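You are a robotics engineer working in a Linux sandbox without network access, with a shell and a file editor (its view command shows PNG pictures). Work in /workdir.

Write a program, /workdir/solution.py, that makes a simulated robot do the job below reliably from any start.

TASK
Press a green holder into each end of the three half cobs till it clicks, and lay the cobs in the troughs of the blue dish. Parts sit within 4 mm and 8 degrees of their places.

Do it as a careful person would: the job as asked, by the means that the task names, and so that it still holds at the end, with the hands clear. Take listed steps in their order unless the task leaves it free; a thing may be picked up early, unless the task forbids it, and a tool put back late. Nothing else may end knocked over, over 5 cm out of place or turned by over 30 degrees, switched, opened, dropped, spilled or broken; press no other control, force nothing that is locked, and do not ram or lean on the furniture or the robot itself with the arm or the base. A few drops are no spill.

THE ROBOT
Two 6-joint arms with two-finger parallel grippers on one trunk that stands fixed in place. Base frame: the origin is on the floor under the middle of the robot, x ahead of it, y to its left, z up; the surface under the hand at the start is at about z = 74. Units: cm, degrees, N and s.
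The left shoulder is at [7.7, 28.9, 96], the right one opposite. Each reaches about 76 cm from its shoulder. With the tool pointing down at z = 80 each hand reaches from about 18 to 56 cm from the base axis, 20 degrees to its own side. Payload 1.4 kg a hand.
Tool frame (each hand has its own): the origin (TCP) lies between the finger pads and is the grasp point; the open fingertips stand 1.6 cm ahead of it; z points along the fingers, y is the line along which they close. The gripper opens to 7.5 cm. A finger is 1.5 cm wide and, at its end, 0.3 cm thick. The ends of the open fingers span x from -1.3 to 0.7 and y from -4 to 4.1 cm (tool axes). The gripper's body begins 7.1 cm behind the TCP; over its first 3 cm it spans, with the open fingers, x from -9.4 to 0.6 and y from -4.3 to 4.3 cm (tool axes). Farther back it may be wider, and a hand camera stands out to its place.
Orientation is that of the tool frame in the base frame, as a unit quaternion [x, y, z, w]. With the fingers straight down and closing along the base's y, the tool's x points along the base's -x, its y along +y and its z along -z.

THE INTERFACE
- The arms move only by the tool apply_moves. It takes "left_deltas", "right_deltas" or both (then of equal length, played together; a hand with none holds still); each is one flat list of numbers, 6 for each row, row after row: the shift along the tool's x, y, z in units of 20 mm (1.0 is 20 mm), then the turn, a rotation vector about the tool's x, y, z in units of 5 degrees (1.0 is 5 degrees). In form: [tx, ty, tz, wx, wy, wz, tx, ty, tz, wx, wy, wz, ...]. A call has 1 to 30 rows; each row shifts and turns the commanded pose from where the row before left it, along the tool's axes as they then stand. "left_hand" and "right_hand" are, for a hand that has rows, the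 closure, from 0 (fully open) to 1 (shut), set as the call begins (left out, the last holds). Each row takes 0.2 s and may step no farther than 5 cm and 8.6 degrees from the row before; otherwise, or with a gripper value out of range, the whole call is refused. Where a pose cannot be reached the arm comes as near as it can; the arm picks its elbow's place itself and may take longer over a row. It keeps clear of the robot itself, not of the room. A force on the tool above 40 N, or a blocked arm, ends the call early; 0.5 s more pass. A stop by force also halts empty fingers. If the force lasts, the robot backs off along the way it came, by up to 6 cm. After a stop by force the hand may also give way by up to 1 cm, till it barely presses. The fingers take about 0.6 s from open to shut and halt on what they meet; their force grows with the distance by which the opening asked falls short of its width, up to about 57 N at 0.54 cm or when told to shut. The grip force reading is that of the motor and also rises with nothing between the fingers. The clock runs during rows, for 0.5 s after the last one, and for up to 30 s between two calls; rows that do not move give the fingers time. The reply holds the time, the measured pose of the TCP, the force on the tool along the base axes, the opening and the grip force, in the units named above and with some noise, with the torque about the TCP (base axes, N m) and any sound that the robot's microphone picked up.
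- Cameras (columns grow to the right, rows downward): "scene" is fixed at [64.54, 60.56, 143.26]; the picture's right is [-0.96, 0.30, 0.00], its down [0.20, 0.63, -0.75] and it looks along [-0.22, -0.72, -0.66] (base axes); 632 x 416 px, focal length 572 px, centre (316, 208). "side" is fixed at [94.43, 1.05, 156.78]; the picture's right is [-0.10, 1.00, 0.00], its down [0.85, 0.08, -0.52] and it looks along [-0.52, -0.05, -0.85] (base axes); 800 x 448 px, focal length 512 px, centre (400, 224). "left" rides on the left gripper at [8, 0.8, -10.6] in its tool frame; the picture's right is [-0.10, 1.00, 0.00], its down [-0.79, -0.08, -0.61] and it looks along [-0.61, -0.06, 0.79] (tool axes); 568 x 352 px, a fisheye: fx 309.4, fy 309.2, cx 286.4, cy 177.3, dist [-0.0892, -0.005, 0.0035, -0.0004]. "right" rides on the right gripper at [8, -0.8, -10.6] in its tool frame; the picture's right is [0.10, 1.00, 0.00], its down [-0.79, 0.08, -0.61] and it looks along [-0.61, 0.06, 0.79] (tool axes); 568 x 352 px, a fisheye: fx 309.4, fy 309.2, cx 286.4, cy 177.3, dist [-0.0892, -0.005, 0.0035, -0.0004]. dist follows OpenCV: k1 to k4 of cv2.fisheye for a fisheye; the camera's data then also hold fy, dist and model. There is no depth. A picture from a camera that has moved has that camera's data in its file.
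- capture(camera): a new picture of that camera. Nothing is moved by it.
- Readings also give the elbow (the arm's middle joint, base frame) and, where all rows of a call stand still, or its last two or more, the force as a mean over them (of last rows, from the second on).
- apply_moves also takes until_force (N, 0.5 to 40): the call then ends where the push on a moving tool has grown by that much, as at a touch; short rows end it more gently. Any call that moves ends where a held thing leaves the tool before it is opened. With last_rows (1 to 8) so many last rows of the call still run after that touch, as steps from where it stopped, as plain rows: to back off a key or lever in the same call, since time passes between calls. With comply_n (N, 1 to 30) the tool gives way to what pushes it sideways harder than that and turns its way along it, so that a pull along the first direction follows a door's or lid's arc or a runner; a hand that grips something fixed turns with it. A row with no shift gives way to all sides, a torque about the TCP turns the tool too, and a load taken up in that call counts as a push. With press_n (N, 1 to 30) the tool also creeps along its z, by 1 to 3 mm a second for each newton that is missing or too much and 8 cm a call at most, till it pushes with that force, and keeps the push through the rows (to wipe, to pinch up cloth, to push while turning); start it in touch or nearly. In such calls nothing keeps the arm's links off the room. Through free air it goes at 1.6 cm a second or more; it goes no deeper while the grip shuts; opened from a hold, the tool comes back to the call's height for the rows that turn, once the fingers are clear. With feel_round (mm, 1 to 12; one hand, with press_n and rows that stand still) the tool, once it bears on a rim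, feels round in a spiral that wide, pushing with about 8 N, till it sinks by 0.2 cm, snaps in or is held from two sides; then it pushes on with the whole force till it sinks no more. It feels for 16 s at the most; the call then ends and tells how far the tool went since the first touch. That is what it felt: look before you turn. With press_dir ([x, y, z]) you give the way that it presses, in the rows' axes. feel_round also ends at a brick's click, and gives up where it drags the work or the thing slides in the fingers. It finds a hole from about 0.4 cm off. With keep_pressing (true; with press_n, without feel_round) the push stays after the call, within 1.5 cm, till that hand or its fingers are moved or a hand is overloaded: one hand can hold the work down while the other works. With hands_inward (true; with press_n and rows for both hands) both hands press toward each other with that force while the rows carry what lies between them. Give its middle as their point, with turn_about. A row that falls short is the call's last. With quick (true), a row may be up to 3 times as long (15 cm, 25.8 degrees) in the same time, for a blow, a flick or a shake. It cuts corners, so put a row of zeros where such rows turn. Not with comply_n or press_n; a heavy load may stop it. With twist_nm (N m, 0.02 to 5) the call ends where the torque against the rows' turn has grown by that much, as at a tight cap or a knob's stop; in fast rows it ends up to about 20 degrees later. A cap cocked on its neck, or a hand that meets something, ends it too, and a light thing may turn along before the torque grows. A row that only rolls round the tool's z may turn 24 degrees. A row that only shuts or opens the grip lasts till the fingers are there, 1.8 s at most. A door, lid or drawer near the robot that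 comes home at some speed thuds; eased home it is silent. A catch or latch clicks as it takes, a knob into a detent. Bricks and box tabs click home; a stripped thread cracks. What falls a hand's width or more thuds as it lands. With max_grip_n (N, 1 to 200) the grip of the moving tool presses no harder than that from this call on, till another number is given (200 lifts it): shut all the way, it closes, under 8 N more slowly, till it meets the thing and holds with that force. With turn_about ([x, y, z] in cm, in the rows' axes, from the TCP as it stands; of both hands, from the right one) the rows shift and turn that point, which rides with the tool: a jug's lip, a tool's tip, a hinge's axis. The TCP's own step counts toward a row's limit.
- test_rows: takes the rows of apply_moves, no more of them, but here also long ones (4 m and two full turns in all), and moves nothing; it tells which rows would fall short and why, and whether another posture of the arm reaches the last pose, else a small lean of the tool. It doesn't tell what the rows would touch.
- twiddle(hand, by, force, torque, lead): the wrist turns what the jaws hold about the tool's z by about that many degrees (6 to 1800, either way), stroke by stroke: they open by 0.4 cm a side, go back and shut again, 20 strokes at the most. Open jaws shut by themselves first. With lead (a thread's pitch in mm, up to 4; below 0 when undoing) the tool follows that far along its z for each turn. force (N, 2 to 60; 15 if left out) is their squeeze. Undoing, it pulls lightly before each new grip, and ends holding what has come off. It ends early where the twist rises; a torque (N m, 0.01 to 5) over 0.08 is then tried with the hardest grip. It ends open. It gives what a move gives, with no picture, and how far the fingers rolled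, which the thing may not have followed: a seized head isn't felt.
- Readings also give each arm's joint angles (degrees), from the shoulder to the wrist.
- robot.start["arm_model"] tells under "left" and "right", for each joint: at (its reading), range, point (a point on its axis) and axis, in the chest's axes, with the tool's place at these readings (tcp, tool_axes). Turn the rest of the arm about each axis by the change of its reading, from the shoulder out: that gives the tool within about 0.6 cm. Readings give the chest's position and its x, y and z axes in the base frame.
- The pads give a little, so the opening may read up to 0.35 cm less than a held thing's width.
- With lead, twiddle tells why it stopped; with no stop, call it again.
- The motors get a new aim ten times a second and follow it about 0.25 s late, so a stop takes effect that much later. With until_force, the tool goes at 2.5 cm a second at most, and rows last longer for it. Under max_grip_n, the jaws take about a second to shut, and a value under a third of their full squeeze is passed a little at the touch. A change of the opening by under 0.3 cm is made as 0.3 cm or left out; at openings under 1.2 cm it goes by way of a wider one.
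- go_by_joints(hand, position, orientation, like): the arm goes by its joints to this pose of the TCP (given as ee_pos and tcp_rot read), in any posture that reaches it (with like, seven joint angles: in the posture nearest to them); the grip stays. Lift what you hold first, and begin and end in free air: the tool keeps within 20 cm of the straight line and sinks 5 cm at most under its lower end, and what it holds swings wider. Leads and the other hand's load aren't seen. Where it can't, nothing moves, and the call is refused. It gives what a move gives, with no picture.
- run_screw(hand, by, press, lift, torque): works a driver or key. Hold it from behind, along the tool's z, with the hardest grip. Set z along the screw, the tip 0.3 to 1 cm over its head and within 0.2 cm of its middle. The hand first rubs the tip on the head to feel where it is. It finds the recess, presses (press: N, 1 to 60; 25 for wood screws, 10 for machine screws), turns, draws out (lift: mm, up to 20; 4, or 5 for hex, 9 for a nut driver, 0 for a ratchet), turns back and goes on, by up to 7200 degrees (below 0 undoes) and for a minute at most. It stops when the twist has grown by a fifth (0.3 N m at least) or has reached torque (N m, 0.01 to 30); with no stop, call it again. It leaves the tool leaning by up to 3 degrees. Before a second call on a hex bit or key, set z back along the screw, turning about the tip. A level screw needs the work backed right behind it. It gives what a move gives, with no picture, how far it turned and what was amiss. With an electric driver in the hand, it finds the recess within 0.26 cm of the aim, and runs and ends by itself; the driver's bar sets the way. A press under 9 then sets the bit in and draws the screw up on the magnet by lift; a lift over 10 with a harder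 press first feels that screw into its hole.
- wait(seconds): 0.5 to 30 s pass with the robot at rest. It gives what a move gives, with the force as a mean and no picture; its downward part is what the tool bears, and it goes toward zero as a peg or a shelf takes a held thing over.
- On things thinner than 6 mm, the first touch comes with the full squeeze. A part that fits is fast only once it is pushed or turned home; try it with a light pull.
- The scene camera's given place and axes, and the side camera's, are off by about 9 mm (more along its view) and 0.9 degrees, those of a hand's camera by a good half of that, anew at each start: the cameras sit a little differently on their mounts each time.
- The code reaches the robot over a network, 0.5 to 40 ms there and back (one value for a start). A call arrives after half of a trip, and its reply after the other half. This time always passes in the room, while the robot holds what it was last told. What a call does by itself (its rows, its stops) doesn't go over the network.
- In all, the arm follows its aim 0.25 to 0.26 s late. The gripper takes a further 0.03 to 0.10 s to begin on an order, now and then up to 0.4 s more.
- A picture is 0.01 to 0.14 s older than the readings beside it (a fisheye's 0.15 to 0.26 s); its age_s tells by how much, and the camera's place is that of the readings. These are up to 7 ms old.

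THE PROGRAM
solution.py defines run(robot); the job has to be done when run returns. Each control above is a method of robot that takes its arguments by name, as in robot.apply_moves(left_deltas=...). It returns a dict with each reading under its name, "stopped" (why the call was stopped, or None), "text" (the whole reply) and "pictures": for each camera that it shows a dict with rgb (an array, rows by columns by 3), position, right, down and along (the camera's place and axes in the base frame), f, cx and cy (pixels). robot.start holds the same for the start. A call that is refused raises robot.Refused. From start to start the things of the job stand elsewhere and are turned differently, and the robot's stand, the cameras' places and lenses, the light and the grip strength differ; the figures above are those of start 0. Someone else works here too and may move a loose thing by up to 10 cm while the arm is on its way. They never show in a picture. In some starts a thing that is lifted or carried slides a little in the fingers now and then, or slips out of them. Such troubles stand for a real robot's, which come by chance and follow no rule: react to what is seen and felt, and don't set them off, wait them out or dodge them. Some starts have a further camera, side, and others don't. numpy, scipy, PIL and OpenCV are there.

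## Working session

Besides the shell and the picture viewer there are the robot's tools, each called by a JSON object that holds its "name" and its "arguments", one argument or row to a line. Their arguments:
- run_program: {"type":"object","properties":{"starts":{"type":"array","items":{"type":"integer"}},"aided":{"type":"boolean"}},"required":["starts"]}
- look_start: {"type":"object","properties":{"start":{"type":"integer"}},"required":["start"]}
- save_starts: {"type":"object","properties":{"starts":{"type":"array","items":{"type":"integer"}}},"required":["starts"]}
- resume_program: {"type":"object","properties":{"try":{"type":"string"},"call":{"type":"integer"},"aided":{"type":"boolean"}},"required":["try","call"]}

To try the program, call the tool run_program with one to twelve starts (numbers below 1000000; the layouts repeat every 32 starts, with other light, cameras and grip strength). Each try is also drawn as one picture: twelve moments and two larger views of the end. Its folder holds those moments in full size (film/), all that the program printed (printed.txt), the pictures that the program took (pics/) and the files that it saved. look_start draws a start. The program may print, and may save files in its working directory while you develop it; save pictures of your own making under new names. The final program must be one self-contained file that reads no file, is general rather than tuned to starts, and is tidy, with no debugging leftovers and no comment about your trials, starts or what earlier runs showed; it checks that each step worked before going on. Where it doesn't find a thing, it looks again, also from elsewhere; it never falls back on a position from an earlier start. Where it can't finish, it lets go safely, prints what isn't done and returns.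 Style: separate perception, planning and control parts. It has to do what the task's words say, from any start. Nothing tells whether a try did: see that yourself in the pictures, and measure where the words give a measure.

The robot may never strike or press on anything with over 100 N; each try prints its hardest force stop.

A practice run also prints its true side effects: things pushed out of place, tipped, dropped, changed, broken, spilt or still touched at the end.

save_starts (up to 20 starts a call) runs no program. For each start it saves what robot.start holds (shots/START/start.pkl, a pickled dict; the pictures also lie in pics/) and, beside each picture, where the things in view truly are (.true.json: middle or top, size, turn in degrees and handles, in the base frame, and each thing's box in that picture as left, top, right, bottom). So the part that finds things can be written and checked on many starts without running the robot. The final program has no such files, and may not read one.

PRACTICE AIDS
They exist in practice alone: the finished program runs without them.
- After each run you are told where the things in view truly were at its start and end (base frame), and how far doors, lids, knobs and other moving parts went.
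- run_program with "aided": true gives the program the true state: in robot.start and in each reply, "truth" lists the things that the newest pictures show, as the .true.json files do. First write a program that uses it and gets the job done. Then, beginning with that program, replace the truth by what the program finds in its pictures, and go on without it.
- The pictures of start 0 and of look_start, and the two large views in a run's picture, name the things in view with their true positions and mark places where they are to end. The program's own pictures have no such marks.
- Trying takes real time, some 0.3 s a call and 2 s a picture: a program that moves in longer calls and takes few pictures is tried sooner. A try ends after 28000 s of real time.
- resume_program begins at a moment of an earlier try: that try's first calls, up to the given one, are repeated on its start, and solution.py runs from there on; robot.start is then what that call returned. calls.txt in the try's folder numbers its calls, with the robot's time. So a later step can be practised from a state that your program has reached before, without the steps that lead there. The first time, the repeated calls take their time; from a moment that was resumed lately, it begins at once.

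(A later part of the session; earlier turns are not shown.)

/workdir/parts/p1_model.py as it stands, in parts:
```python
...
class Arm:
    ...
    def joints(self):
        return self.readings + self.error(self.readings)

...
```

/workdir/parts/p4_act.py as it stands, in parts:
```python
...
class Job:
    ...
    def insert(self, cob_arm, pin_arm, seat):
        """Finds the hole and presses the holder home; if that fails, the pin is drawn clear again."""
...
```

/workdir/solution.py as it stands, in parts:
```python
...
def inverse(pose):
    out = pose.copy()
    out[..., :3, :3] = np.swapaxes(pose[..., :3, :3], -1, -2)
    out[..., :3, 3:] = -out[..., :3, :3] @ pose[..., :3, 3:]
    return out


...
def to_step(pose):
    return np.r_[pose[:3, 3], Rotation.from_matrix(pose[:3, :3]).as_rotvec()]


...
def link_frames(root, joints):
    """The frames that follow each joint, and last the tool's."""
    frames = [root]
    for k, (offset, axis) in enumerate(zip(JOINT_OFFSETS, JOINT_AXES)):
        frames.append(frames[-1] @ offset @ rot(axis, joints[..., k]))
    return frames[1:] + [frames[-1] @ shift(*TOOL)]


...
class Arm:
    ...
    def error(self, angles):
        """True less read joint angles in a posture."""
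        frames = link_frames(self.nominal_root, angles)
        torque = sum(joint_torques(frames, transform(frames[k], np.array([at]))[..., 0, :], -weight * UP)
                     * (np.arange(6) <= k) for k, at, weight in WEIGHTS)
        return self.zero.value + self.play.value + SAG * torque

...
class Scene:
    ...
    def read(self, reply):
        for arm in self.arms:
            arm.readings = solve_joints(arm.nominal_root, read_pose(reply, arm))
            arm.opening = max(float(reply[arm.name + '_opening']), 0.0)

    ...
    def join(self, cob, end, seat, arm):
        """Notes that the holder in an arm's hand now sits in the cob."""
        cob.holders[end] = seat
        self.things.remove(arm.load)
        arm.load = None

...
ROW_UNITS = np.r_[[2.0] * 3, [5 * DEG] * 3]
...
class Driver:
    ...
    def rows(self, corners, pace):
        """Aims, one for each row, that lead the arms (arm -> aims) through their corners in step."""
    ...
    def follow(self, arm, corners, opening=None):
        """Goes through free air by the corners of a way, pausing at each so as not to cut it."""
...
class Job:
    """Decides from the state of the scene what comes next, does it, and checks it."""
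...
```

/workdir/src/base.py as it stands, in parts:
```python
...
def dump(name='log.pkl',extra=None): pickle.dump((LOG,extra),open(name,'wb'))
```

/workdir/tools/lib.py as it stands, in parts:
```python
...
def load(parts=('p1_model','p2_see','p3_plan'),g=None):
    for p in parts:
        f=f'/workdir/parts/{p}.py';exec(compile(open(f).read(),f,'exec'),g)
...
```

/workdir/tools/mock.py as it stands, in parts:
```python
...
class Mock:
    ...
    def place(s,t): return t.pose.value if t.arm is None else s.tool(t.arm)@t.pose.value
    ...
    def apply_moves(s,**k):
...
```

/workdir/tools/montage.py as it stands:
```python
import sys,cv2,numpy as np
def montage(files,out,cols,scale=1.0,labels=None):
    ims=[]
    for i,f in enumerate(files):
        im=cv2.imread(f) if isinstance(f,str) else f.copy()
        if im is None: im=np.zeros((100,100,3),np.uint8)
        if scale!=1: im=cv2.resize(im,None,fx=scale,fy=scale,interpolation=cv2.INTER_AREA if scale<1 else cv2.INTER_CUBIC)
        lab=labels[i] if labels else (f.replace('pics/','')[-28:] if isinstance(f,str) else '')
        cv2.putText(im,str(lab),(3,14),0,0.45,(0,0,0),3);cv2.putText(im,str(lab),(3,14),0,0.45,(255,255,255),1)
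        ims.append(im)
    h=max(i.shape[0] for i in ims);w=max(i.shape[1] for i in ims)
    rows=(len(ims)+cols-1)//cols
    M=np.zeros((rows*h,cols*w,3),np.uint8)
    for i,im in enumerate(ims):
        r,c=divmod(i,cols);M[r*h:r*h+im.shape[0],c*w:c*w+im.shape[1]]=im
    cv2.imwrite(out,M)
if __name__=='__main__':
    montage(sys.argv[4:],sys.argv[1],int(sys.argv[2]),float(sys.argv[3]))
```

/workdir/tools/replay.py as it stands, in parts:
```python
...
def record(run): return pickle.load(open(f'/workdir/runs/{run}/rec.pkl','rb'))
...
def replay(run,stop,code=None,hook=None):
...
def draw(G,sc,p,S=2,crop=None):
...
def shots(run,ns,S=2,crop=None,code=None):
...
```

```bash
cd /workdir && grep -E "push|heard" runs/015_start7/log.txt runs/015_start13/log.txt -h | cut -c1-330; echo; tail -42 runs/015_start7/log.txt | cut -c1-170
```

```text
   ! 94 heard: snap
   push 0:-0.98(-0.2,0.5) 0:-0.78(-0.0,0.4) 0:-0.39(0.0,0.3) 0:-0.17(0.0,0.2) 0:0.09(0.1,-0.1) 0:0.36(-0.0,-0.2) 0:0.41(0.0,-0.3) 2:0.45 4:1.12 6:1.28 8:1.31 10:1.42(0.1,0.1) 12:1.98(0.2,0.1) 0:1.89(0.0,0.1) 0:1.87(-0.1,0.0)
   ! 138 heard: snap
   push 0:-0.88(-0.1,0.4) 0:-0.62(0.1,0.2) 0:-0.32(0.0,0.1) 0:-0.09(-0.0,-0.1) 0:0.27(0.0,0.1) 0:0.56(0.1,-0.1) 0:0.76(-0.1,-0.2) 2:1.06 4:1.26 6:1.81 8:1.97(-0.2,-0.0) 10:1.99 12:2.00 14:2.06 16:2.55 0:2.54(-0.2,-0.0) 0:2.54(-0.2,0.0)
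   ! 249 heard: snap
   push 0:-0.97(0.0,0.3) 0:-0.71(0.1,0.2) 0:-0.42(0.1,0.2) 0:-0.07(-0.1,0.1) 0:0.20(0.1,-0.1) 0:0.27(0.0,-0.1) 0:0.29(0.0,-0.2) 2:0.43 4:1.09(0.1,0.2) 6:1.24(0.2,0.2) 8:1.30(0.3,0.2) 10:1.38(0.3,0.2) 12:1.89(0.3,0.2) 0:1.83(0.1,0.3) 0:1.82(0.1,0.3)
   ! 283 heard: snap
   push 0:-0.75(0.1,0.4) 0:-0.51(-0.0,0.2) 0:-0.19(0.0,0.0) 0:0.15(0.0,-0.1) 0:0.32(-0.0,-0.2) 0:0.63(-0.1,-0.2) 0:0.80(0.0,-0.3) 2:1.08(0.0,-0.2) 4:1.48 6:1.79 8:1.91 10:1.92 12:1.98(0.1,-0.2) 14:2.54(0.1,-0.2) 0:2.41(-0.0,-0.1) 0:2.41(-0.0,-0.1)
   ! 385 heard: snap
   push 0:-0.86(0.1,0.3) 0:-0.54(0.0,0.3) 0:-0.19(-0.0,0.2) 0:0.07(-0.1,0.0) 0:0.28(-0.0,-0.0) 0:0.32(-0.0,-0.2) 0:0.31(0.0,-0.2) 2:0.34 4:0.47 6:1.12 8:1.32 10:1.38 12:1.39 14:1.93(-0.1,0.0) 0:1.86(0.1,0.1) 0:1.86(0.1,0.1)
   ! 117 heard: snap
   push 0:-0.72(0.3,0.4) 0:-0.51(0.1,0.3) 0:-0.26(-0.1,0.1) 0:0.11(-0.1,-0.1) 0:0.35(-0.0,-0.1) 0:0.44(0.1,-0.2) 0:0.44(0.1,-0.2) 2:0.54 4:1.22 6:1.39(-0.2,0.1) 8:1.50(-0.2,0.2) 10:1.52(-0.3,0.2) 12:2.05(-0.2,0.2) 0:2.01(-0.1,0.2) 0:2.01(-0.1,0.2)
   ! 157 heard: snap
   push 0:-0.87(0.2,0.4) 0:-0.60(-0.2,0.4) 0:-0.17(-0.2,0.2) 0:0.06(0.1,-0.1) 0:0.38(-0.0,-0.2) 0:0.49(-0.1,-0.3) 0:0.59(-0.0,-0.4) 2:1.16(0.0,-0.2) 4:1.48 6:2.01 8:2.16 10:2.30 12:2.37 14:2.90(-0.2,-0.0) 0:2.57(-0.0,-0.1) 0:2.51(0.0,-0.1)
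   ! 284 heard: snap
   push 0:-0.85(0.0,0.4) 0:-0.55(-0.1,0.3) 0:-0.28(-0.1,0.1) 0:0.01(0.1,-0.0) 0:0.17(0.1,-0.0) 0:0.19(0.0,-0.0) 0:0.21(-0.0,-0.1) 2:0.74 4:0.89(-0.2,0.1) 6:1.51(-0.2,0.2) 8:1.58(-0.2,0.2) 10:1.62(-0.3,0.2) 12:1.68(-0.3,0.2) 14:1.68(-0.3,0.2) 16:2.33(-0.3,0.3) 0:2.19(-0.0,0.2) 0:2.17(0.0,0.2)
   ! 322 heard: snap
   push 0:-1.01(0.1,0.2) 0:-0.77(0.1,0.3) 0:-0.43(-0.2,0.3) 0:-0.12(0.1,0.1) 0:0.23(-0.1,0.1) 0:0.45(-0.0,-0.2) 0:0.52(-0.0,-0.2) 2:1.17 4:1.50 6:1.96 8:2.08 10:2.14 12:2.24(-0.2,0.0) 14:2.78(-0.1,0.1) 0:2.56(0.0,0.0) 0:2.42(-0.0,-0.0)
   ! 459 heard: snap
   push 0:-1.02(0.2,0.7) 0:-0.67(0.1,0.4) 0:-0.36(-0.0,0.2) 0:-0.04(-0.2,-0.1) 0:0.34(0.0,-0.1) 0:0.54(0.1,-0.1) 0:0.65(0.1,-0.3) 2:0.82(-0.0,-0.1) 4:1.44 6:1.57(-0.2,-0.1) 8:1.66(-0.2,-0.0) 10:1.66(-0.2,-0.0) 12:2.32 0:2.27(-0.1,-0.0) 0:2.26(-0.0,-0.0)
   ! 501 heard: snap
   push 0:-0.95(-0.1,0.3) 0:-0.72(0.1,0.2) 0:-0.43(0.0,0.1) 0:-0.08(-0.2,0.1) 0:0.27(0.2,-0.1) 0:0.52(0.1,-0.1) 0:0.65(0.1,-0.2) 2:0.93 4:1.04 6:1.66 8:1.88 10:1.95 12:1.97 14:2.02(-0.1,0.1) 16:2.47(-0.2,0.1) 0:2.39(0.1,0.1) 0:2.37(0.1,0.0)

322 t478 drag h19[67.  9.] L
   lying 325 holder m0.98 v2.45  true-est [ 0.32 -0.37 -0.  ] 
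   lying 334 holder m0.82 v0.02  true-est [ 0.23 -0.41  0.2 ] 
Trouble: a holder is not where it was
335 t503 recover
335 t503 take L h19[60. 12.] slant12/open3.6/sc1.0
   lying 336 holder m0.79 v0.00  true-est [-26.7   29.04   2.  ] 
Trouble: a holder is not where it was
337 t510 recover
337 t510 take L c13[56. 25.] slant15/open6.6/sc3.1
   lying 338 cob m0.99   true-est [ 0.5  -0.6  -0.04] 
   attach [0.01 1.18] t15.1
   held 349 cob m0.81 w4.45 [-0.06  1.43] t15.7  true-est [ 0.31 -0.69  0.1 ] hole [4.3 1.9]
350 t530 take R h15[40.  9.] slant20/open4.0/sc3.1
   lying 351 holder m1.00 v7.45  true-est [ 0.39 -0.4  -0.01] 
   attach [-0.28  1.16] t20.1
   held 362 holder m0.84 w1.71 [-0.2   1.19] t19.8  true-est [ 0.42 -0.32 -0.01] hole other mnan
363 t546 press L R
   held 366 cob m0.64 w4.45 [-0.05  1.42] t15.8  true-est [ 0.32 -0.54  0.21] hole [-6.4  1.9] other mnan
   held 367 holder m0.92 w1.71 [-0.19  1.18] t19.9  true-est [ 0.32 -0.21  0.04] hole [-0.9  3.4] other m1.00
   held 369 cob m0.57 w4.45 [-0.09  1.48] t15.7  true-est [ 0.26 -0.54  0.23] hole other mnan
   held 370 holder m0.96 w1.71 [-0.19  1.18] t20.2  true-est [ 0.42 -0.33  0.06] hole [-0.3  1.2] other mnan
   ! 385 heard: snap
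   push 0:-0.86(0.1,0.3) 0:-0.54(0.0,0.3) 0:-0.19(-0.0,0.2) 0:0.07(-0.1,0.0) 0:0.28(-0.0,-0.0) 0:0.32(-0.0,-0.2) 0:0.31(0.0,-0.2) 2:0.34 4:0.47 6:1.12 8:1.32 10:1.38 12:1
390 t586 set_aside L
390 t586 carry L
   held 391 cob m0.76 w4.45 [-0.1   1.48] t15.7  true-est [ 0.05 -0.44  0.17] hole
   lying 398 cob m1.00   true-est [ 0.28 -0.49  0.05] 
399 t597 hunt
   things d10[53. -1.] c11[53. -1.] c12[58. -5.] c13[55. 17.] h19[60. 12.]v0.7 missing []
403 t597 take L h19[60. 12.] slant42/open3.6/sc1.3
   lying 405 holder m0.14 v0.00  true-est [-1.39 -1.79  0.2 ] 
Trouble: a holder is not where it was
406 t604 recover
406 t604 hunt
   things d10[53. -1.] c11[53. -1.] c12[58. -5.] c13[55. 17.] h19[60. 12.]v0.8 missing []
410 t604 take L h19[60. 12.] slant12/open3.6/sc1.1
   lying 411 holder m0.89 v0.00  true-est [-27.93  31.25   2.  ] 
Trouble: a holder is not where it was
412 t612 recover
412 t612 finish
Not done: only 2 of 3 cobs are in their troughs.
```

```bash
cd /workdir && grep -E -B4 -A9 "left the tool; the" runs/015_start13/log.txt | head -16| cut -c1-170; grep -A9 -E "^[0-9]+ t[0-9]+ press" runs/015_start13/log.txt | grep held | head -18 | cut -c1-150; grep misfit runs/015_start*/log.txt | cut -c1-150
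```

```text
   lying 398 holder m1.00 v1.90  true-est [0.07 0.3  0.  ] 
399 t613 take L c12[21. 48.] slant8/open6.6/sc3.0
   lying 400 cob m0.89   true-est [ 0.11  0.41 -0.05] 
   attach [-0.25  0.67] t8.2
   ! 407 stopped in row 7 (left hand): the held thing left the tool; the commanded pose is now the measured one
Trouble: stopped in row 7 (left hand): the held thing left the tool; the commanded pose is now the measured one
408 t629 recover
409 t631 hunt
   things h17[38. 20.]v2.1 h19[30. 24.]v4.1 d10[38. 39.] c11[44. 39.] c13[38. 39.] c12[21. 48.] missing []
413 t631 take L c12[21. 48.] slant0/open6.6/sc2.7
   lying 414 cob m0.89   true-est [0.11 0.43 0.05] 
   attach [-0.3  0.6] t0.0
   held 422 cob m0.78 w4.44 [-0.27  0.62] t0.3  true-est [ 0.17  0.33 -0.02] hole
423 t644 take R h19[30. 24.] slant27/open4.0/sc3.0
   lying 425 holder m1.00 v4.10  true-est [ 0.24  0.16 -0.02] 
   held 99 cob m0.88 w4.46 [-0.35  0.66] t15.6  true-est [0.13 0.27 0.06] hole [-3.6  1.8] other mnan
   held 100 holder m0.96 w1.70 [-0.1   1.23] t27.9  true-est [0.26 0.33 0.04] hole [-1.  -2.2] other mnan
   held 102 cob m0.88 w4.46 [-0.36  0.68] t15.6  true-est [0.11 0.26 0.08] hole [-2.7  0.7] other mnan
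   held 103 holder m0.94 w1.70 [-0.07  1.17] t27.9  true-est [ 0.26  0.36 -0.02] hole [-1.   0.4] other mnan
   held 138 cob m0.84 w4.46 [-0.35  0.68] t15.4  true-est [0.1  0.49 0.12] hole other m1.00
   held 139 holder m0.65 w1.72 [-0.26  1.16] t19.7  true-est [0.24 0.25 0.06] hole [-1.7  2.5] other m1.00
   held 141 cob m0.85 w4.46 [-0.34  0.65] t15.4  true-est [0.11 0.47 0.1 ] hole other mnan
   held 142 holder m0.65 w1.72 [-0.22  1.1 ] t19.7  true-est [0.21 0.31 0.14] hole [-2.6  1.7] other mnan
   held 264 cob m0.80 w4.44 [-0.2   0.78] t15.6  true-est [0.1  0.41 0.03] hole [-1.8  1.8] other mnan
   held 265 holder m0.52 w1.70 [-0.27  1.25] t26.6  true-est [ 0.02  0.37 -0.03] hole [-1.3  0. ] other mnan
   held 267 cob m0.79 w4.44 [-0.21  0.79] t15.6  true-est [0.07 0.41 0.04] hole [-1.6  1.5] other mnan
   held 268 holder m0.54 w1.70 [-0.26  1.25] t26.6  true-est [ 0.06  0.37 -0.07] hole [-0.7  1.6] other mnan
   held 303 cob m0.67 w4.44 [-0.21  0.79] t15.4  true-est [ 0.07  0.54 -0.01] hole other m1.00
   held 304 holder m0.91 w1.70 [-0.15  1.25] t27.0  true-est [ 0.29  0.38 -0.07] hole [-2.   0.2] other mnan
   held 306 cob m0.66 w4.44 [-0.21  0.78] t15.4  true-est [ 0.1   0.53 -0.08] hole other mnan
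   held 307 holder m0.87 w1.70 [-0.16  1.25] t26.9  true-est [ 0.35  0.32 -0.07] hole [1.3 3.5] other mnan
   held 328 cob m0.75 w4.44 [-0.21  0.78] t15.4  true-est [0.06 0.31 0.05] hole
   held 441 cob m0.76 w4.44 [-0.42  0.91] t0.5  true-est [ 0.34  0.23 -0.23] hole other mnan
runs/015_start13/log.txt:   lying 182 cob m0.98   true-est [0.13 0.36 0.01] misfit 0.09 1.4
runs/015_start13/log.txt:   lying 338 cob m0.98   true-est [ 0.06  0.46 -0.19] misfit 0.05 1.8
runs/015_start13/log.txt:   lying 521 cob m0.97   true-est [ 0.09  0.32 -0.12] misfit 0.19 2.2
runs/015_start7/log.txt:   lying 160 cob m0.99   true-est [ 0.25 -0.34 -0.08] misfit 0.13 1.5
runs/015_start7/log.txt:   lying 300 cob m1.00   true-est [ 0.49 -0.2  -0.23] misfit 0.14 1.3
```

```bash
cd /workdir/tools && cat > /tmp/a.py <<'E'
import sys;sys.path.insert(0,'/workdir/tools')
from replay import *
L=record('015_start7')
for n in range(325,350):
    d=L[n][2];H=[t for t in d.get('truth',[]) if t['name']=='corn holder' and t['centre'][0]>59.5 and t['centre'][1]>5]
    C=[t['centre'] for t in d.get('truth',[]) if t['name']=='half corn cob' and t['centre'][1]>15]
    print(n,L[n][0][:3],d.get('left_ee_pos',''),d.get('left_wrist_force',''),d.get('left_opening',''),[(h['centre'],h['yaw'],h['tilt'],h['size']) for h in H] if n<337 else (C,d.get('left_joint angles','')))
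ims,_=shots('015_start7',[325,334,336,405],S=1)
cv2.imwrite('/workdir/out/a.png',np.vstack([np.hstack(ims[:2]),np.hstack(ims[2:4])]))
E
timeout 500 python3 /tmp/a.py | grep -v Troub
```

```text
325 cap    [([68.2, 9.8, 74.9], -133.0, 90, [1.8, 1.8, 5.8])]
326 app [66.57, 8.69, 81.48] [-2.3, 1.4, -0.3] 0.0 [([68.2, 9.8, 74.9], -133.0, 90, [1.8, 1.8, 5.8])]
327 app [66.6, 8.63, 78.89] [-0.9, -1.5, 1.0] 0.0 [([68.2, 9.8, 74.9], -133.0, 90, [1.8, 1.8, 5.8])]
328 app [66.51, 8.59, 78.81] [-1.9, 0.2, 0.1] 0.0 [([68.2, 9.8, 74.9], -133.0, 90, [1.8, 1.8, 5.8])]
329 app [66.5, 8.49, 78.33] [-0.7, -0.7, 4.3] 0.0 [([68.3, 9.7, 74.9], 136.0, 90, [1.8, 1.8, 5.8])]
330 app [56.42, 12.22, 76.59] [1.7, -0.8, -0.3] 0.0 [([61.4, 12.4, 75.1], -44.0, 90, [1.8, 1.8, 5.8])]
331 app [56.82, 11.97, 77.51] [0.1, -0.3, -0.9] 0.0 [([61.4, 12.4, 75.1], -44.0, 90, [1.8, 1.8, 5.8])]
332 app [56.9, 12.01, 82.42] [0.7, -0.2, -1.2] 0.0 [([61.4, 12.4, 75.1], -44.0, 90, [1.8, 1.8, 5.8])]
333 app [56.97, 11.93, 82.58] [0.3, -0.7, -0.9] 3.79 [([61.4, 12.4, 75.1], -44.0, 90, [1.8, 1.8, 5.8])]
334 cap    [([61.4, 12.4, 75.1], -44.0, 90, [1.8, 1.8, 5.8])]
335 app [60.38, 11.42, 81.83] [0.4, -0.3, 0.5] 3.5 [([61.4, 12.4, 75.1], -44.0, 90, [1.8, 1.8, 5.8])]
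336 cap    [([61.4, 12.4, 75.1], -44.0, 90, [1.8, 1.8, 5.8])]
337 app [55.82, 23.89, 81.59] [-0.5, -0.4, -0.5] 6.59 ([[56.1, 24.7, 76.2]], [6.6, 53.5, 0.0, 63.3, 50.6, 100.0, 47.4])
338 cap    ([[56.1, 24.7, 76.2]], '')
339 app [56.17, 24.12, 78.22] [-1.7, -0.1, 0.7] 6.59 ([[56.1, 24.7, 76.2]], [6.4, 55.8, 0.0, 67.1, 43.5, 100.1, 47.5])
340 app [55.98, 24.47, 77.87] [-0.3, 0.3, 0.1] 6.59 ([[56.1, 24.7, 76.2]], [6.0, 55.8, 0.0, 67.8, 43.0, 100.1, 47.2])
341 app [56.07, 24.43, 78.18] [-1.5, 0.4, 0.9] 6.59 ([[56.1, 24.7, 76.2]], [6.1, 55.9, 0.0, 66.8, 44.0, 100.1, 46.8])
342 app [56.15, 24.41, 77.61] [-1.3, -0.3, 0.9] 6.59 ([[56.1, 24.7, 76.2]], [6.1, 56.7, 0.0, 66.8, 43.2, 100.1, 46.8])
343 app [56.03, 24.38, 77.1] [-0.3, 0.3, 0.1] 6.59 ([[56.1, 24.7, 76.2]], [6.1, 56.8, 0.0, 67.7, 42.2, 100.1, 47.1])
344 app [55.99, 24.45, 77.01] [2.9, -0.6, -0.3] 6.59 ([[56.1, 24.7, 76.2]], [6.0, 56.7, 0.0, 68.3, 41.7, 100.0, 47.0])
345 app [55.89, 24.4, 77.11] [-1.0, -0.5, 0.9] 6.59 ([[56.1, 24.7, 76.2]], [6.1, 56.7, 0.0, 68.0, 42.3, 100.0, 47.0])
346 app [56.29, 24.43, 77.56] [-1.9, 0.2, -1.4] 6.59 ([[56.1, 24.7, 76.2]], [6.0, 56.6, 0.0, 67.1, 42.6, 100.1, 47.3])
347 app [56.26, 24.39, 77.73] [-1.5, 0.3, 0.3] 4.45 ([[56.1, 24.6, 76.3]], [6.0, 56.5, 0.0, 66.9, 43.0, 100.0, 47.2])
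348 app [56.23, 24.39, 82.29] [-0.1, -0.3, -2.2] 4.45 ([[56.0, 24.6, 80.7]], [6.0, 53.3, 0.0, 62.1, 51.4, 100.1, 47.4])
349 cap    ([[56.0, 24.6, 80.7]], '')
```

View /workdir/out/a.png

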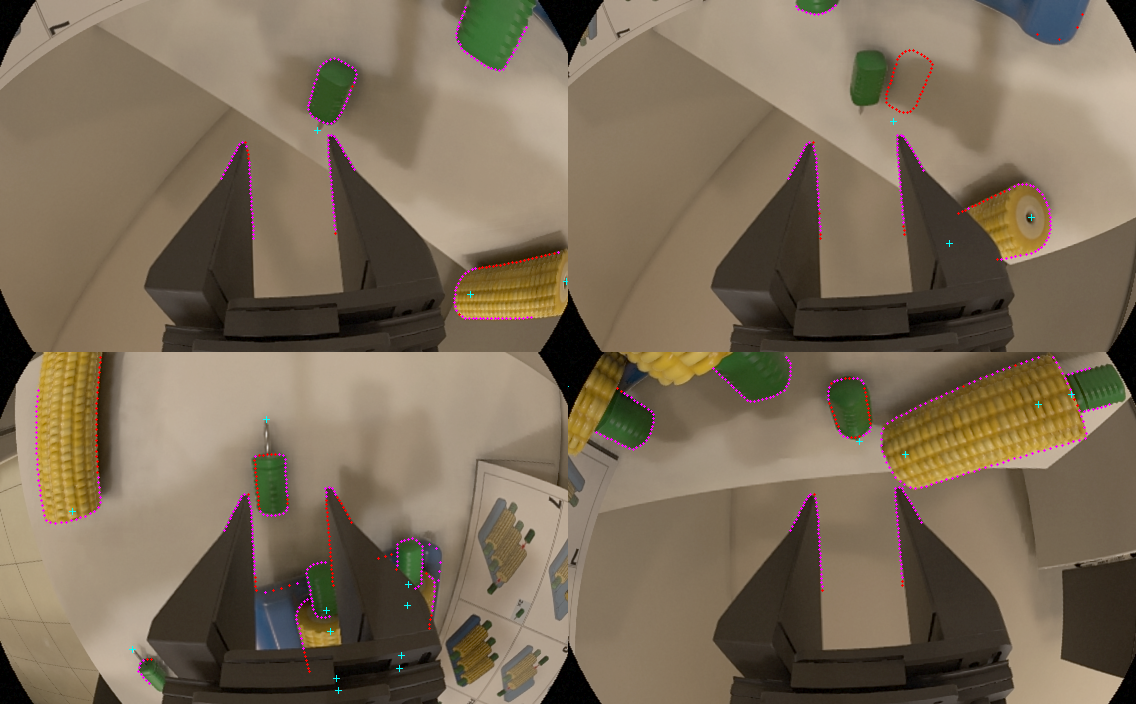

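```bash
cd /workdir/tools && cat > /tmp/b.py <<'E'
import sys;sys.path.insert(0,'/workdir/tools')
from replay import *
import pickle
for run in sys.argv[1:]:
  out=[]
  def hook(job,r,G):
    pl=job.driver.play
    def play(*a,**k):
        try: return pl(*a,**k)
        finally: out.append((r.n,r.log[r.n][2].get('time'),[(job.driver.aims[x].copy(),x.readings.copy(),job.driver.trims[x].copy(),job.driver.goals[x]-x.joints(),job.driver.give(x,x.joints())) for x in job.scene.arms]))
    job.driver.play=play
  replay(run,9999,hook=hook);pickle.dump(out,open('/tmp/track_%s.pkl'%run,'wb'))
E
(timeout 500 python3 /tmp/b.py 015_start7 & timeout 500 python3 /tmp/b.py 015_start13; wait) >/dev/null; python3 - <<'E'
import pickle,numpy as np
np.set_printoptions(precision=2,suppress=True,linewidth=220)
o=pickle.load(open('/tmp/track_015_start7.pkl','rb'))
for n,t,A in o:
    if 331<=n<=348:
        aim,rd,tr,err,give=map(np.degrees,A[0]);print(n,'%.1f'%t,'aim',aim[1:4],'read',rd[1:4],'lag',(aim-rd-give)[:5],'err',err[:5])
E
```

```text
331 499.4 aim [ 44.28 105.96 -12.76] read [ 45.1  106.06 -13.29] lag [ 0.05 -0.82 -0.1   0.54  0.27] err [-0.05 -0.95  0.02  0.33 -0.19]
332 501.3 aim [ 37.11 104.54  -4.14] read [ 37.89 104.88  -4.97] lag [ 0.   -0.78 -0.34  0.84  0.2 ] err [-0.1  -0.92 -0.23  0.63 -0.27]
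333 503.2 aim [ 37.11 104.54  -4.14] read [ 37.87 104.24  -4.06] lag [ 0.03 -0.77  0.3  -0.08  0.09] err [-0.08 -0.9   0.41 -0.28 -0.38]
335 510.0 aim [58.51 59.28 44.48] read [58.29 59.71 43.95] lag [-0.04  0.23 -0.43  0.54  0.07] err [-0.04  0.23 -0.43  0.53  0.07]
337 516.7 aim [52.9  62.97 50.99] read [53.44 63.47 50.43] lag [ 0.19 -0.54 -0.5   0.56 -0.19] err [ 0.19 -0.54 -0.5   0.57 -0.19]
339 518.7 aim [55.88 67.09 43.63] read [55.82 67.04 43.55] lag [0.29 0.06 0.05 0.08 0.06] err [0.29 0.06 0.06 0.07 0.06]
340 519.8 aim [55.95 67.15 43.7 ] read [55.8  67.89 42.91] lag [ 0.2   0.14 -0.74  0.79  0.04] err [-0.09  0.08 -0.8   0.72 -0.02]
341 520.9 aim [56.03 66.35 44.42] read [55.96 66.83 43.94] lag [ 0.16  0.07 -0.48  0.48  0.02] err [-0.03 -0.07  0.26 -0.31 -0.02]
342 522.0 aim [56.74 66.9  43.15] read [56.68 66.81 43.24] lag [ 0.17  0.06  0.09 -0.09  0.02] err [-0.02 -0.08  0.83 -0.88 -0.02]
343 523.1 aim [56.66 67.74 42.27] read [56.9 67.6 42.3] lag [ 0.23 -0.25  0.13 -0.03  0.15] err [ 0.06 -0.31  0.04  0.06  0.13]
344 524.3 aim [56.35 67.77 42.33] read [56.76 68.12 41.81] lag [ 0.15 -0.41 -0.34  0.52  0.05] err [-0.09 -0.16 -0.47  0.55 -0.1 ]
345 525.4 aim [56.19 67.3  42.88] read [56.71 67.95 42.3 ] lag [ 0.13 -0.52 -0.65  0.58 -0.06] err [-0.02 -0.11 -0.3   0.07 -0.11]
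346 526.5 aim [56.08 67.   42.95] read [56.62 67.1  42.63] lag [ 0.04 -0.54 -0.1   0.32 -0.08] err [-0.09 -0.02  0.54 -0.27 -0.02]
347 528.2 aim [56.08 67.   42.95] read [56.5  66.9  43.05] lag [ 0.07 -0.42  0.1  -0.11 -0.13] err [-0.06  0.09  0.75 -0.7  -0.07]
348 530.5 aim [51.75 61.97 51.25] read [53.25 62.25 51.23] lag [ 0.09 -0.92  0.05  0.18 -0.11] err [-0.03 -0.41  0.69 -0.4  -0.05]
```

```bash
cd /workdir/tools && python3 - <<'E'
import pickle,numpy as np
np.set_printoptions(precision=2,suppress=True,linewidth=220)
for run in('015_start7','015_start13'):
  o=pickle.load(open('/tmp/track_%s.pkl'%run,'rb'))
  for a in(0,1):
    D={1:[],2:[],3:[]};k=0
    for (n0,t0,A0),(n,t,A) in zip(o,o[1:]):
        k=k+1 if np.allclose(A0[a][0],A[a][0]) else 0
        if k: D[min(k,3)].append(np.degrees(A[a][1]-A0[a][1]))
    for k in D: print(run,a,k,len(D[k]),'rms',np.sqrt(np.mean(np.square(D[k]),0)),'max',np.abs(D[k]).max(0))
    lag=np.degrees([A[a][0]-A[a][1]-A[a][4] for n,t,A in o]);lag=lag[np.abs(lag).max(1)<1.5];print('   lag mean',lag.mean(0),'sd',lag.std(0))
o=pickle.load(open('/tmp/track_015_start7.pkl','rb'))
for n,t,A in o:
    if 348<=n<=362:
        aim,rd,tr,err,give=map(np.degrees,A[0]);print(n,'%.1f'%t,'read',rd,'lag',(aim-rd-give))
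E
```

```text
015_start7 0 1 33 rms [0.06 0.13 0.26 0.28 0.1  0.1 ] max [0.22 0.55 0.89 0.92 0.33 0.39]
015_start7 0 2 8 rms [0.01 0.02 0.05 0.06 0.01 0.04] max [0.01 0.04 0.11 0.14 0.03 0.1 ]
015_start7 0 3 89 rms [0.01 0.06 0.11 0.09 0.08 0.02] max [0.03 0.29 0.57 0.44 0.6  0.12]
   lag mean [ 0.07 -0.11 -0.15  0.1   0.05 -0.05] sd [0.12 0.38 0.4  0.37 0.22 0.17]
015_start7 1 1 32 rms [0.05 0.13 0.35 0.32 0.11 0.14] max [0.15 0.61 1.75 1.58 0.47 0.65]
015_start7 1 2 21 rms [0.01 0.02 0.04 0.04 0.02 0.01] max [0.04 0.05 0.12 0.13 0.11 0.02]
015_start7 1 3 117 rms [0.01 0.03 0.07 0.06 0.09 0.02] max [0.06 0.21 0.39 0.31 0.68 0.11]
   lag mean [ 0.15 -0.2   0.45 -0.29  0.12  0.16] sd [0.2  0.5  0.52 0.36 0.24 0.19]
015_start13 0 1 48 rms [0.06 0.08 0.09 0.18 0.1  0.07] max [0.23 0.38 0.23 0.81 0.51 0.23]
015_start13 0 2 25 rms [0.02 0.02 0.02 0.02 0.04 0.02] max [0.08 0.08 0.04 0.05 0.14 0.09]
015_start13 0 3 95 rms [0.02 0.03 0.04 0.08 0.08 0.05] max [0.1  0.13 0.16 0.45 0.43 0.32]
   lag mean [-0.02 -0.24  0.2   0.03  0.1   0.05] sd [0.2  0.38 0.37 0.32 0.21 0.27]
015_start13 1 1 28 rms [0.04 0.18 0.39 0.36 0.08 0.07] max [0.12 0.81 1.66 1.03 0.22 0.23]
015_start13 1 2 7 rms [0.01 0.04 0.06 0.12 0.01 0.05] max [0.02 0.11 0.11 0.3  0.02 0.11]
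015_start13 1 3 175 rms [0.01 0.02 0.02 0.02 0.   0.02] max [0.03 0.1  0.13 0.13 0.02 0.11]
   lag mean [-0.1  -0.17  0.2  -0.14  0.01  0.03] sd [0.24 0.42 0.51 0.42 0.21 0.27]
348 530.5 read [ -6.05  53.25  62.25  51.23 -10.06 -47.43] lag [ 0.09 -0.92  0.05  0.18 -0.11  0.11]
350 532.9 read [ -6.05  53.24  62.22  51.26 -10.06 -47.43] lag [ 0.09 -0.91  0.07  0.15 -0.11  0.11]
352 534.9 read [ -6.05  53.26  62.16  51.31 -10.06 -47.42] lag [ 0.09 -0.93  0.14  0.11 -0.11  0.11]
353 536.0 read [ -6.05  53.26  62.16  51.31 -10.06 -47.42] lag [ 0.09 -0.93  0.14  0.11 -0.11  0.11]
354 537.1 read [ -6.05  53.29  62.09  51.35 -10.06 -47.42] lag [ 0.09 -0.95  0.2   0.07 -0.11  0.11]
355 538.2 read [ -6.05  53.29  62.09  51.35 -10.06 -47.42] lag [ 0.09 -0.95  0.2   0.07 -0.11  0.11]
356 539.3 read [ -6.05  53.28  62.08  51.37 -10.06 -47.42] lag [ 0.09 -0.95  0.21  0.05 -0.11  0.11]
357 540.5 read [ -6.05  53.31  62.03  51.39 -10.06 -47.42] lag [ 0.09 -0.98  0.27  0.03 -0.11  0.11]
358 541.6 read [ -6.04  53.3   62.02  51.4  -10.06 -47.41] lag [ 0.08 -0.97  0.27  0.02 -0.11  0.1 ]
359 542.7 read [ -6.04  53.3   62.02  51.4  -10.06 -47.41] lag [ 0.08 -0.97  0.27  0.02 -0.11  0.1 ]
360 544.4 read [ -6.03  53.32  61.96  51.45 -10.06 -47.41] lag [ 0.08 -0.99  0.34 -0.03 -0.11  0.09]
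361 546.5 read [ -6.05  53.2   62.18  51.25 -10.11 -47.41] lag [ 0.1  -0.86  0.12  0.17 -0.05  0.1 ]
```

```bash
cd /workdir && mkdir -p exp && cp solution.py exp/keep.py && python3 - <<'E'
s='\n\n'.join(open(f'/workdir/parts/{p}.py').read() for p in('p1_model','p2_see','p3_plan','p4_act'))
s+='''

def run(robot):
    np.set_printoptions(precision=2, suppress=True, linewidth=220)
    job=Job(robot);d=job.driver;sc=job.scene;arm=sc.arms[0];out=open('log.txt','w')
    def go(q,pace,label):
        path=d.rows({arm:[q]},pace)[arm];aims=np.r_[[d.aims[arm]],path]
        if label=='smooth':
            u=np.linspace(0,1,min(2*len(path)+2,30));u=u*u*(3-2*u);aims=d.aims[arm]+u[:,None]*(q-d.aims[arm])
        tools=link_frames(arm.nominal_root,aims)[-1]
        steps=[to_step(s)/ROW_UNITS for s in inverse(tools[:-1])@tools[1:]];d.aims[arm]=q
        r=robot.apply_moves(left_deltas=np.ravel(steps).tolist());t0=r['time'];L=[]
        for k in range(7):
            sc.read(r);L.append('%.1f:%s'%(r['time']-t0,np.degrees(q-arm.readings)[1:4]))
            r=robot.wait(seconds=.5)
        print(label,len(steps),*L,file=out)
    for base in ([-6,35,70,45,-10,-47],[-6,10,105,55,0,0]):
        q=np.radians(base);d.follow(arm,[q+arm.error(q)]);q=d.aims[arm]
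        for label,dq,pace in(('fast',(5,-12,10,-5,0,0),3.2),('fast',(0,0,0,0,0,0),3.2),('line',(0,-4,-3,7,0,0),1.3),('line',(0,0,0,0,0,0),1.3),('tiny',(0,0,.5,-.5,0,0),1.3),('tiny',(0,0,0,0,0,0),1.3),('smooth',(0,-4,-3,7,0,0),1.3),('smooth',(0,0,0,0,0,0),1.3)):
            go(q+np.radians(dq),pace,label)
'''
open('/workdir/solution.py','w').write(s)
E
```

```text
(no output)
```

{"name": "run_program", "arguments": {
  "starts": [7],
  "aided": true
}}

```text
start 7: the program ran to its end; ended at 137 s after 130 calls; force stops 0; side effects: none; picture: runs/016_start7/film.png
truly, at the start (base frame, cm): corn dish middle [53.3, -1.4, 75.0], turned -126.0 degrees; half corn cob middle [56.1, 24.7, 76.2], turned 39.0 degrees; half corn cob middle [37.3, 8.0, 76.2], turned -126.0 degrees; half corn cob middle [28.7, -4.8, 76.2], turned -94.0 degrees; corn holder middle [63.4, 14.4, 74.9], turned -93.0 degrees; corn holder middle [62.1, 7.0, 74.9], turned -60.0 degrees; corn holder middle [68.2, 9.8, 74.9], turned -133.0 degrees; corn holder middle [37.5, -10.9, 74.9], turned -13.0 degrees; corn holder middle [47.2, -14.5, 74.9], turned 1.0 degrees; corn holder middle [37.5, -22.7, 74.9], turned 78.0 degrees; crooked bamboo piece middle [19.6, -20.4, 75.0], turned -45.0 degrees; zigzag bamboo piece middle [27.8, -29.9, 75.0], turned -133.0 degrees; tee bamboo piece middle [17.0, -32.2, 75.0], turned -47.0 degrees; thick bamboo piece middle [25.1, -40.4, 75.0], turned 41.0 degrees; leaflet middle [66.3, -22.3, 87.3], turned -134.0 degrees
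truly, at the end (base frame, cm): corn dish middle [53.3, -1.4, 75.0], turned -126.0 degrees; half corn cob middle [56.1, 24.7, 76.2], turned 39.0 degrees; half corn cob middle [37.3, 8.0, 76.2], turned -126.0 degrees; half corn cob middle [28.7, -4.8, 76.2], turned -94.0 degrees; corn holder middle [63.4, 14.4, 74.9], turned -93.0 degrees; corn holder middle [62.1, 7.0, 74.9], turned -60.0 degrees; corn holder middle [68.2, 9.8, 74.9], turned -133.0 degrees; corn holder middle [37.5, -10.9, 74.9], turned -13.0 degrees; corn holder middle [47.2, -14.5, 74.9], turned 1.0 degrees; corn holder middle [37.5, -22.7, 74.9], turned 78.0 degrees; crooked bamboo piece middle [19.6, -20.4, 75.0], turned -45.0 degrees; zigzag bamboo piece middle [27.8, -29.9, 75.0], turned -133.0 degrees; tee bamboo piece middle [17.0, -32.2, 75.0], turned -47.0 degrees; thick bamboo piece middle [25.1, -40.4, 75.0], turned 41.0 degrees; leaflet middle [66.3, -22.3, 87.3], turned -134.0 degrees
```

```bash
cd /workdir && cp exp/keep.py solution.py; cat runs/016_start7/log.txt | sed 's/  */ /g'
```

```text
fast 3 0.0:[-0.25 0.1 -0.08] 1.0:[-0.25 0.08 -0.06] 2.0:[-0.25 0.08 -0.05] 3.0:[-0.25 0.08 -0.05] 4.0:[-0.25 0.08 -0.05] 5.0:[-0.25 0.08 -0.05] 6.0:[-0.24 0.08 -0.05]
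fast 3 0.0:[ 0.06 -0.08 0.2 ] 1.0:[0.02 0.14 0.07] 2.0:[0.08 0.04 0.18] 3.0:[0.08 0.04 0.18] 4.0:[0.08 0.04 0.18] 5.0:[0.05 0.08 0.16] 6.0:[0.05 0.08 0.16]
line 4 0.0:[-0.39 -0.39 0.31] 1.0:[-0.47 -0.23 0.18] 2.0:[-0.41 -0.34 0.29] 3.0:[-0.42 -0.3 0.26] 4.0:[-0.42 -0.3 0.26] 5.0:[-0.42 -0.28 0.23] 6.0:[-0.42 -0.28 0.23]
line 4 0.0:[ 0.21 0.44 -0.48] 1.0:[ 0.28 0.33 -0.39] 2.0:[ 0.28 0.33 -0.39] 3.0:[ 0.28 0.33 -0.39] 4.1:[ 0.23 0.43 -0.5 ] 5.1:[ 0.23 0.41 -0.48] 6.1:[ 0.23 0.41 -0.48]
tiny 1 0.0:[ 0.19 0.44 -0.42] 1.0:[ 0.23 0.33 -0.33] 2.0:[ 0.17 0.41 -0.41] 3.0:[ 0.17 0.41 -0.41] 4.0:[ 0.17 0.39 -0.39] 5.0:[ 0.17 0.39 -0.39] 6.0:[ 0.19 0.35 -0.38]
tiny 1 0.0:[ 0.22 -0.21 0.21] 1.0:[ 0.18 -0.06 0.03] 2.0:[ 0.18 -0.06 0.03] 3.0:[ 0.18 -0.06 0.03] 4.0:[ 0.15 -0.01 0.02] 5.0:[ 0.15 -0.01 0.02] 6.0:[ 0.15 -0.01 0.02]
smooth 9 0.0:[-0.33 -0.49 0.26] 1.0:[-0.33 -0.49 0.26] 2.0:[-0.36 -0.42 0.22] 3.0:[-0.25 -0.63 0.41] 4.0:[-0.26 -0.6 0.39] 5.0:[-0.26 -0.6 0.39] 6.0:[-0.26 -0.57 0.36]
smooth 9 0.0:[ 0.35 0.13 -0.27] 1.0:[ 0.35 0.13 -0.27] 2.0:[ 0.35 0.13 -0.27] 3.0:[ 0.37 0.07 -0.23] 4.0:[ 0.37 0.07 -0.23] 5.1:[ 0.37 0.07 -0.23] 6.1:[ 0.32 0.15 -0.31]
fast 2 0.0:[-0.49 0.54 -0.61] 1.0:[-0.4 0.34 -0.5 ] 2.0:[-0.38 0.32 -0.5 ] 3.0:[-0.38 0.32 -0.5 ] 4.0:[-0.28 0.2 -0.37] 5.0:[-0.28 0.2 -0.37] 6.0:[-0.28 0.2 -0.37]
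fast 2 0.0:[ 0.39 -0.08 -0.08] 1.0:[ 0.36 -0.05 -0.09] 2.0:[ 0.36 -0.05 -0.09] 3.0:[ 0.36 -0.05 -0.09] 4.0:[ 0.36 -0.05 -0.09] 5.0:[ 0.36 -0.05 -0.09] 6.0:[ 0.36 -0.05 -0.09]
line 3 0.0:[-0.12 -0.1 -0.13] 1.0:[-0.13 -0.12 -0.1 ] 2.0:[-0.15 -0.09 -0.11] 3.0:[-0.15 -0.09 -0.11] 4.0:[-0.15 -0.07 -0.13] 5.0:[-0.15 -0.07 -0.13] 6.0:[-0.15 -0.07 -0.13]
line 3 0.0:[ 0.34 0.03 -0.15] 1.0:[ 0.39 -0.03 -0.13] 2.0:[ 0.41 -0.05 -0.13] 3.0:[ 0.41 -0.05 -0.13] 4.0:[ 0.41 -0.05 -0.13] 5.0:[ 0.4 -0.07 -0.11] 6.0:[ 0.4 -0.07 -0.11]
tiny 1 0.0:[ 0.22 0.26 -0.25] 1.0:[ 0.22 0.28 -0.27] 2.0:[ 0.24 0.23 -0.24] 3.0:[ 0.24 0.23 -0.24] 4.0:[ 0.24 0.23 -0.24] 5.0:[ 0.24 0.23 -0.24] 6.0:[ 0.24 0.23 -0.24]
tiny 1 0.0:[ 0.09 -0.09 0. ] 1.0:[ 0.08 -0.06 -0.02] 2.0:[ 0.08 -0.06 -0.02] 3.0:[ 0.08 -0.06 -0.02] 4.0:[ 0.08 -0.06 -0.02] 5.0:[ 0.06 -0.03 -0.03] 6.0:[ 0.06 -0.01 -0.05]
smooth 7 0.0:[-0.36 -0.23 0.24] 1.0:[-0.38 -0.2 0.24] 2.0:[-0.38 -0.2 0.24] 3.0:[-0.38 -0.2 0.24] 4.0:[-0.38 -0.2 0.24] 5.1:[-0.38 -0.18 0.21] 6.1:[-0.38 -0.18 0.21]
smooth 7 0.0:[ 0.31 0.09 -0.17] 1.0:[ 0.34 0.07 -0.19] 2.0:[ 0.34 0.07 -0.19] 3.0:[ 0.34 0.05 -0.17] 4.0:[ 0.34 0.05 -0.17] 5.0:[ 0.34 0.05 -0.17] 6.0:[ 0.23 0.18 -0.3 ]
```

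```bash
cd /workdir/tools && cat > /tmp/a.py <<'E'
import sys;sys.path.insert(0,'/workdir/tools')
from replay import *
ims=[]
def hook(job,r,G):
    sc=job.scene;ob=sc.observe;L=sc.arms[0]
    def st(tag):
        print(r.n,tag,'mount',G['to_step'](G['inverse'](sc.nominal_mounts['left'])@sc.cameras['left'].value)*[1,1,1,57,57,57],'zero',np.degrees(L.zero.value),'play',np.degrees(L.play.value),[(t.kind.name[0],t.place()[:2,3].round(1).tolist(),round(float(t.match),2)) for t in sc.things if t.match==t.match and not t.arm])
    def observe(p):
        if r.n==336 and not ims:
            ims.append(draw(G,sc,p,1))
        ob(p)
        if r.n in(300,325,334,336,338): st('after')
    sc.observe=observe
job,r,G=replay('015_start7',338,hook=hook)
p=job.shots[336];ims.append(cv2.resize(np.ascontiguousarray(p.rgb[50:180,220:320,::-1]),None,fx=352/130,fy=352/130,interpolation=cv2.INTER_CUBIC))
cv2.imwrite('/workdir/out/a.png',np.hstack(ims))
E
timeout 500 python3 /tmp/a.py | grep -v Troub | sed 's/  */ /g'
```

```text
300 after mount [-0.18 0.2 0.44 0.16 0.28 -0.15] zero [ 0.18 0. -0.33 3.14 -0.23 3.21] play [ 0.08 0.05 -0.05 -0.29 -0.02 -0.03] [('d', [52.9, -1.2], 0.84), ('c', [53.0, -1.0], 0.77), ('c', [58.1, -5.2], 1.0), ('c', [55.7, 24.9], 0.92), ('h', [62.2, 6.3], 0.94), ('h', [67.1, 9.3], 1.0)]
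325 after mount [-0.19 0.18 0.44 0.09 0.32 -0.15] zero [ 0.18 0.31 -0.51 3.24 -0.17 3.22] play [ 0.03 0.02 -0.05 -0.2 -0.05 -0.1 ] [('c', [53.0, -1.0], 1.0), ('c', [55.6, 24.9], 0.64), ('h', [67.1, 9.4], 0.98)]
334 after mount [-0.19 0.18 0.44 0.1 0.32 -0.14] zero [ 0.18 0.38 -0.43 3.12 -0.17 3.2 ] play [-0.01 -0.04 -0.01 -0.06 0.07 -0.31] [('c', [53.0, -1.0], 1.0), ('c', [55.6, 24.9], 0.72), ('h', [57.7, 12.6], 0.0)]
334 after mount [-0.19 0.18 0.44 0.11 0.31 -0.14] zero [ 0.18 0.38 -0.42 3.1 -0.18 3.19] play [-0.01 -0.05 -0. -0.04 0.08 -0.36] [('c', [52.9, -1.0], 1.0), ('c', [55.6, 24.9], 0.72), ('h', [60.4, 12.0], 0.82)]
336 after mount [-0.18 0.18 0.44 0.09 0.28 -0.15] zero [ 0.18 0.36 -0.41 3.13 -0.2 3.18] play [ 0.03 -0.01 -0.11 -0.12 -0. -0.1 ] [('d', [52.9, -1.2], 0.54), ('c', [52.9, -1.0], 0.85), ('c', [58.1, -5.1], 0.85), ('c', [55.6, 24.9], 0.65), ('h', [39.8, 8.7], 0.8), ('h', [60.2, 11.8], 0.52)]
336 after mount [-0.18 0.18 0.44 0.08 0.26 -0.15] zero [ 0.17 0.36 -0.41 3.15 -0.22 3.17] play [ 0.03 0. -0.14 -0.1 -0.01 -0.09] [('d', [52.9, -1.3], 0.54), ('c', [52.9, -1.0], 0.85), ('c', [58.1, -5.1], 0.82), ('c', [55.6, 24.9], 0.65), ('h', [39.9, 8.7], 0.9), ('h', [60.2, 11.8], 0.45)]
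336 after mount [-0.17 0.18 0.44 0.08 0.24 -0.15] zero [ 0.17 0.36 -0.41 3.17 -0.23 3.16] play [ 0.02 0.02 -0.16 -0.09 -0. -0.09] [('d', [52.9, -1.3], 0.54), ('c', [52.9, -1.0], 0.85), ('c', [58.1, -5.1], 0.82), ('c', [55.6, 24.9], 0.65), ('h', [39.9, 8.8], 1.0), ('h', [71.2, -31.2], 0.14)]
336 after mount [-0.17 0.17 0.44 0.07 0.22 -0.15] zero [ 0.19 0.35 -0.4 3.19 -0.25 3.16] play [ 0.01 0.03 -0.19 -0.08 -0.03 -0.07] [('d', [52.9, -1.2], 0.54), ('c', [52.9, -0.9], 0.85), ('c', [58.1, -5.1], 0.82), ('c', [55.6, 24.9], 0.65), ('h', [39.9, 8.8], 0.9), ('h', [57.9, -28.6], 0.43)]
336 after mount [-0.16 0.17 0.44 0.07 0.2 -0.15] zero [ 0.21 0.33 -0.39 3.2 -0.26 3.15] play [-0.01 0.05 -0.21 -0.08 -0.06 -0.05] [('d', [52.9, -1.1], 0.41), ('c', [52.9, -0.9], 0.85), ('c', [58.1, -5.0], 0.82), ('c', [55.6, 25.0], 0.65), ('h', [39.9, 8.9], 0.9), ('h', [63.4, -38.4], 0.5)]
336 after mount [-0.16 0.17 0.44 0.06 0.19 -0.15] zero [ 0.21 0.34 -0.4 3.21 -0.27 3.14] play [-0.01 0.05 -0.22 -0.07 -0.04 -0.04] [('d', [52.9, -1.1], 0.39), ('c', [52.9, -0.9], 0.85), ('c', [58.1, -5.0], 0.82), ('c', [55.6, 25.0], 0.65), ('h', [39.9, 8.9], 0.9), ('h', [58.9, -21.6], 0.07)]
336 after mount [-0.16 0.17 0.44 0.06 0.17 -0.15] zero [ 0.24 0.33 -0.4 3.22 -0.28 3.13] play [-0.02 0.06 -0.23 -0.07 -0.07 -0.03] [('d', [52.9, -1.1], 0.39), ('c', [52.9, -0.8], 0.85), ('c', [58.2, -5.0], 0.85), ('c', [55.6, 25.1], 0.65), ('h', [39.9, 8.9], 0.9), ('h', [56.1, -35.0], 0.5)]
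336 after mount [-0.16 0.17 0.45 0.06 0.17 -0.15] zero [ 0.22 0.34 -0.41 3.22 -0.27 3.13] play [ 0. 0.05 -0.23 -0.06 -0.02 -0.03] [('d', [52.9, -1.1], 0.41), ('c', [52.9, -0.9], 0.85), ('c', [58.2, -5.0], 0.85), ('c', [55.6, 25.0], 0.65), ('h', [39.9, 8.9], 0.9), ('h', [82.5, -40.1], 0.79)]
338 after mount [-0.15 0.17 0.44 0.07 0.17 -0.15] zero [ 0.22 0.33 -0.4 3.21 -0.27 3.12] play [-0.04 0. -0.01 -0.04 0.01 -0.01] [('c', [55.6, 25.3], 0.99)]
```

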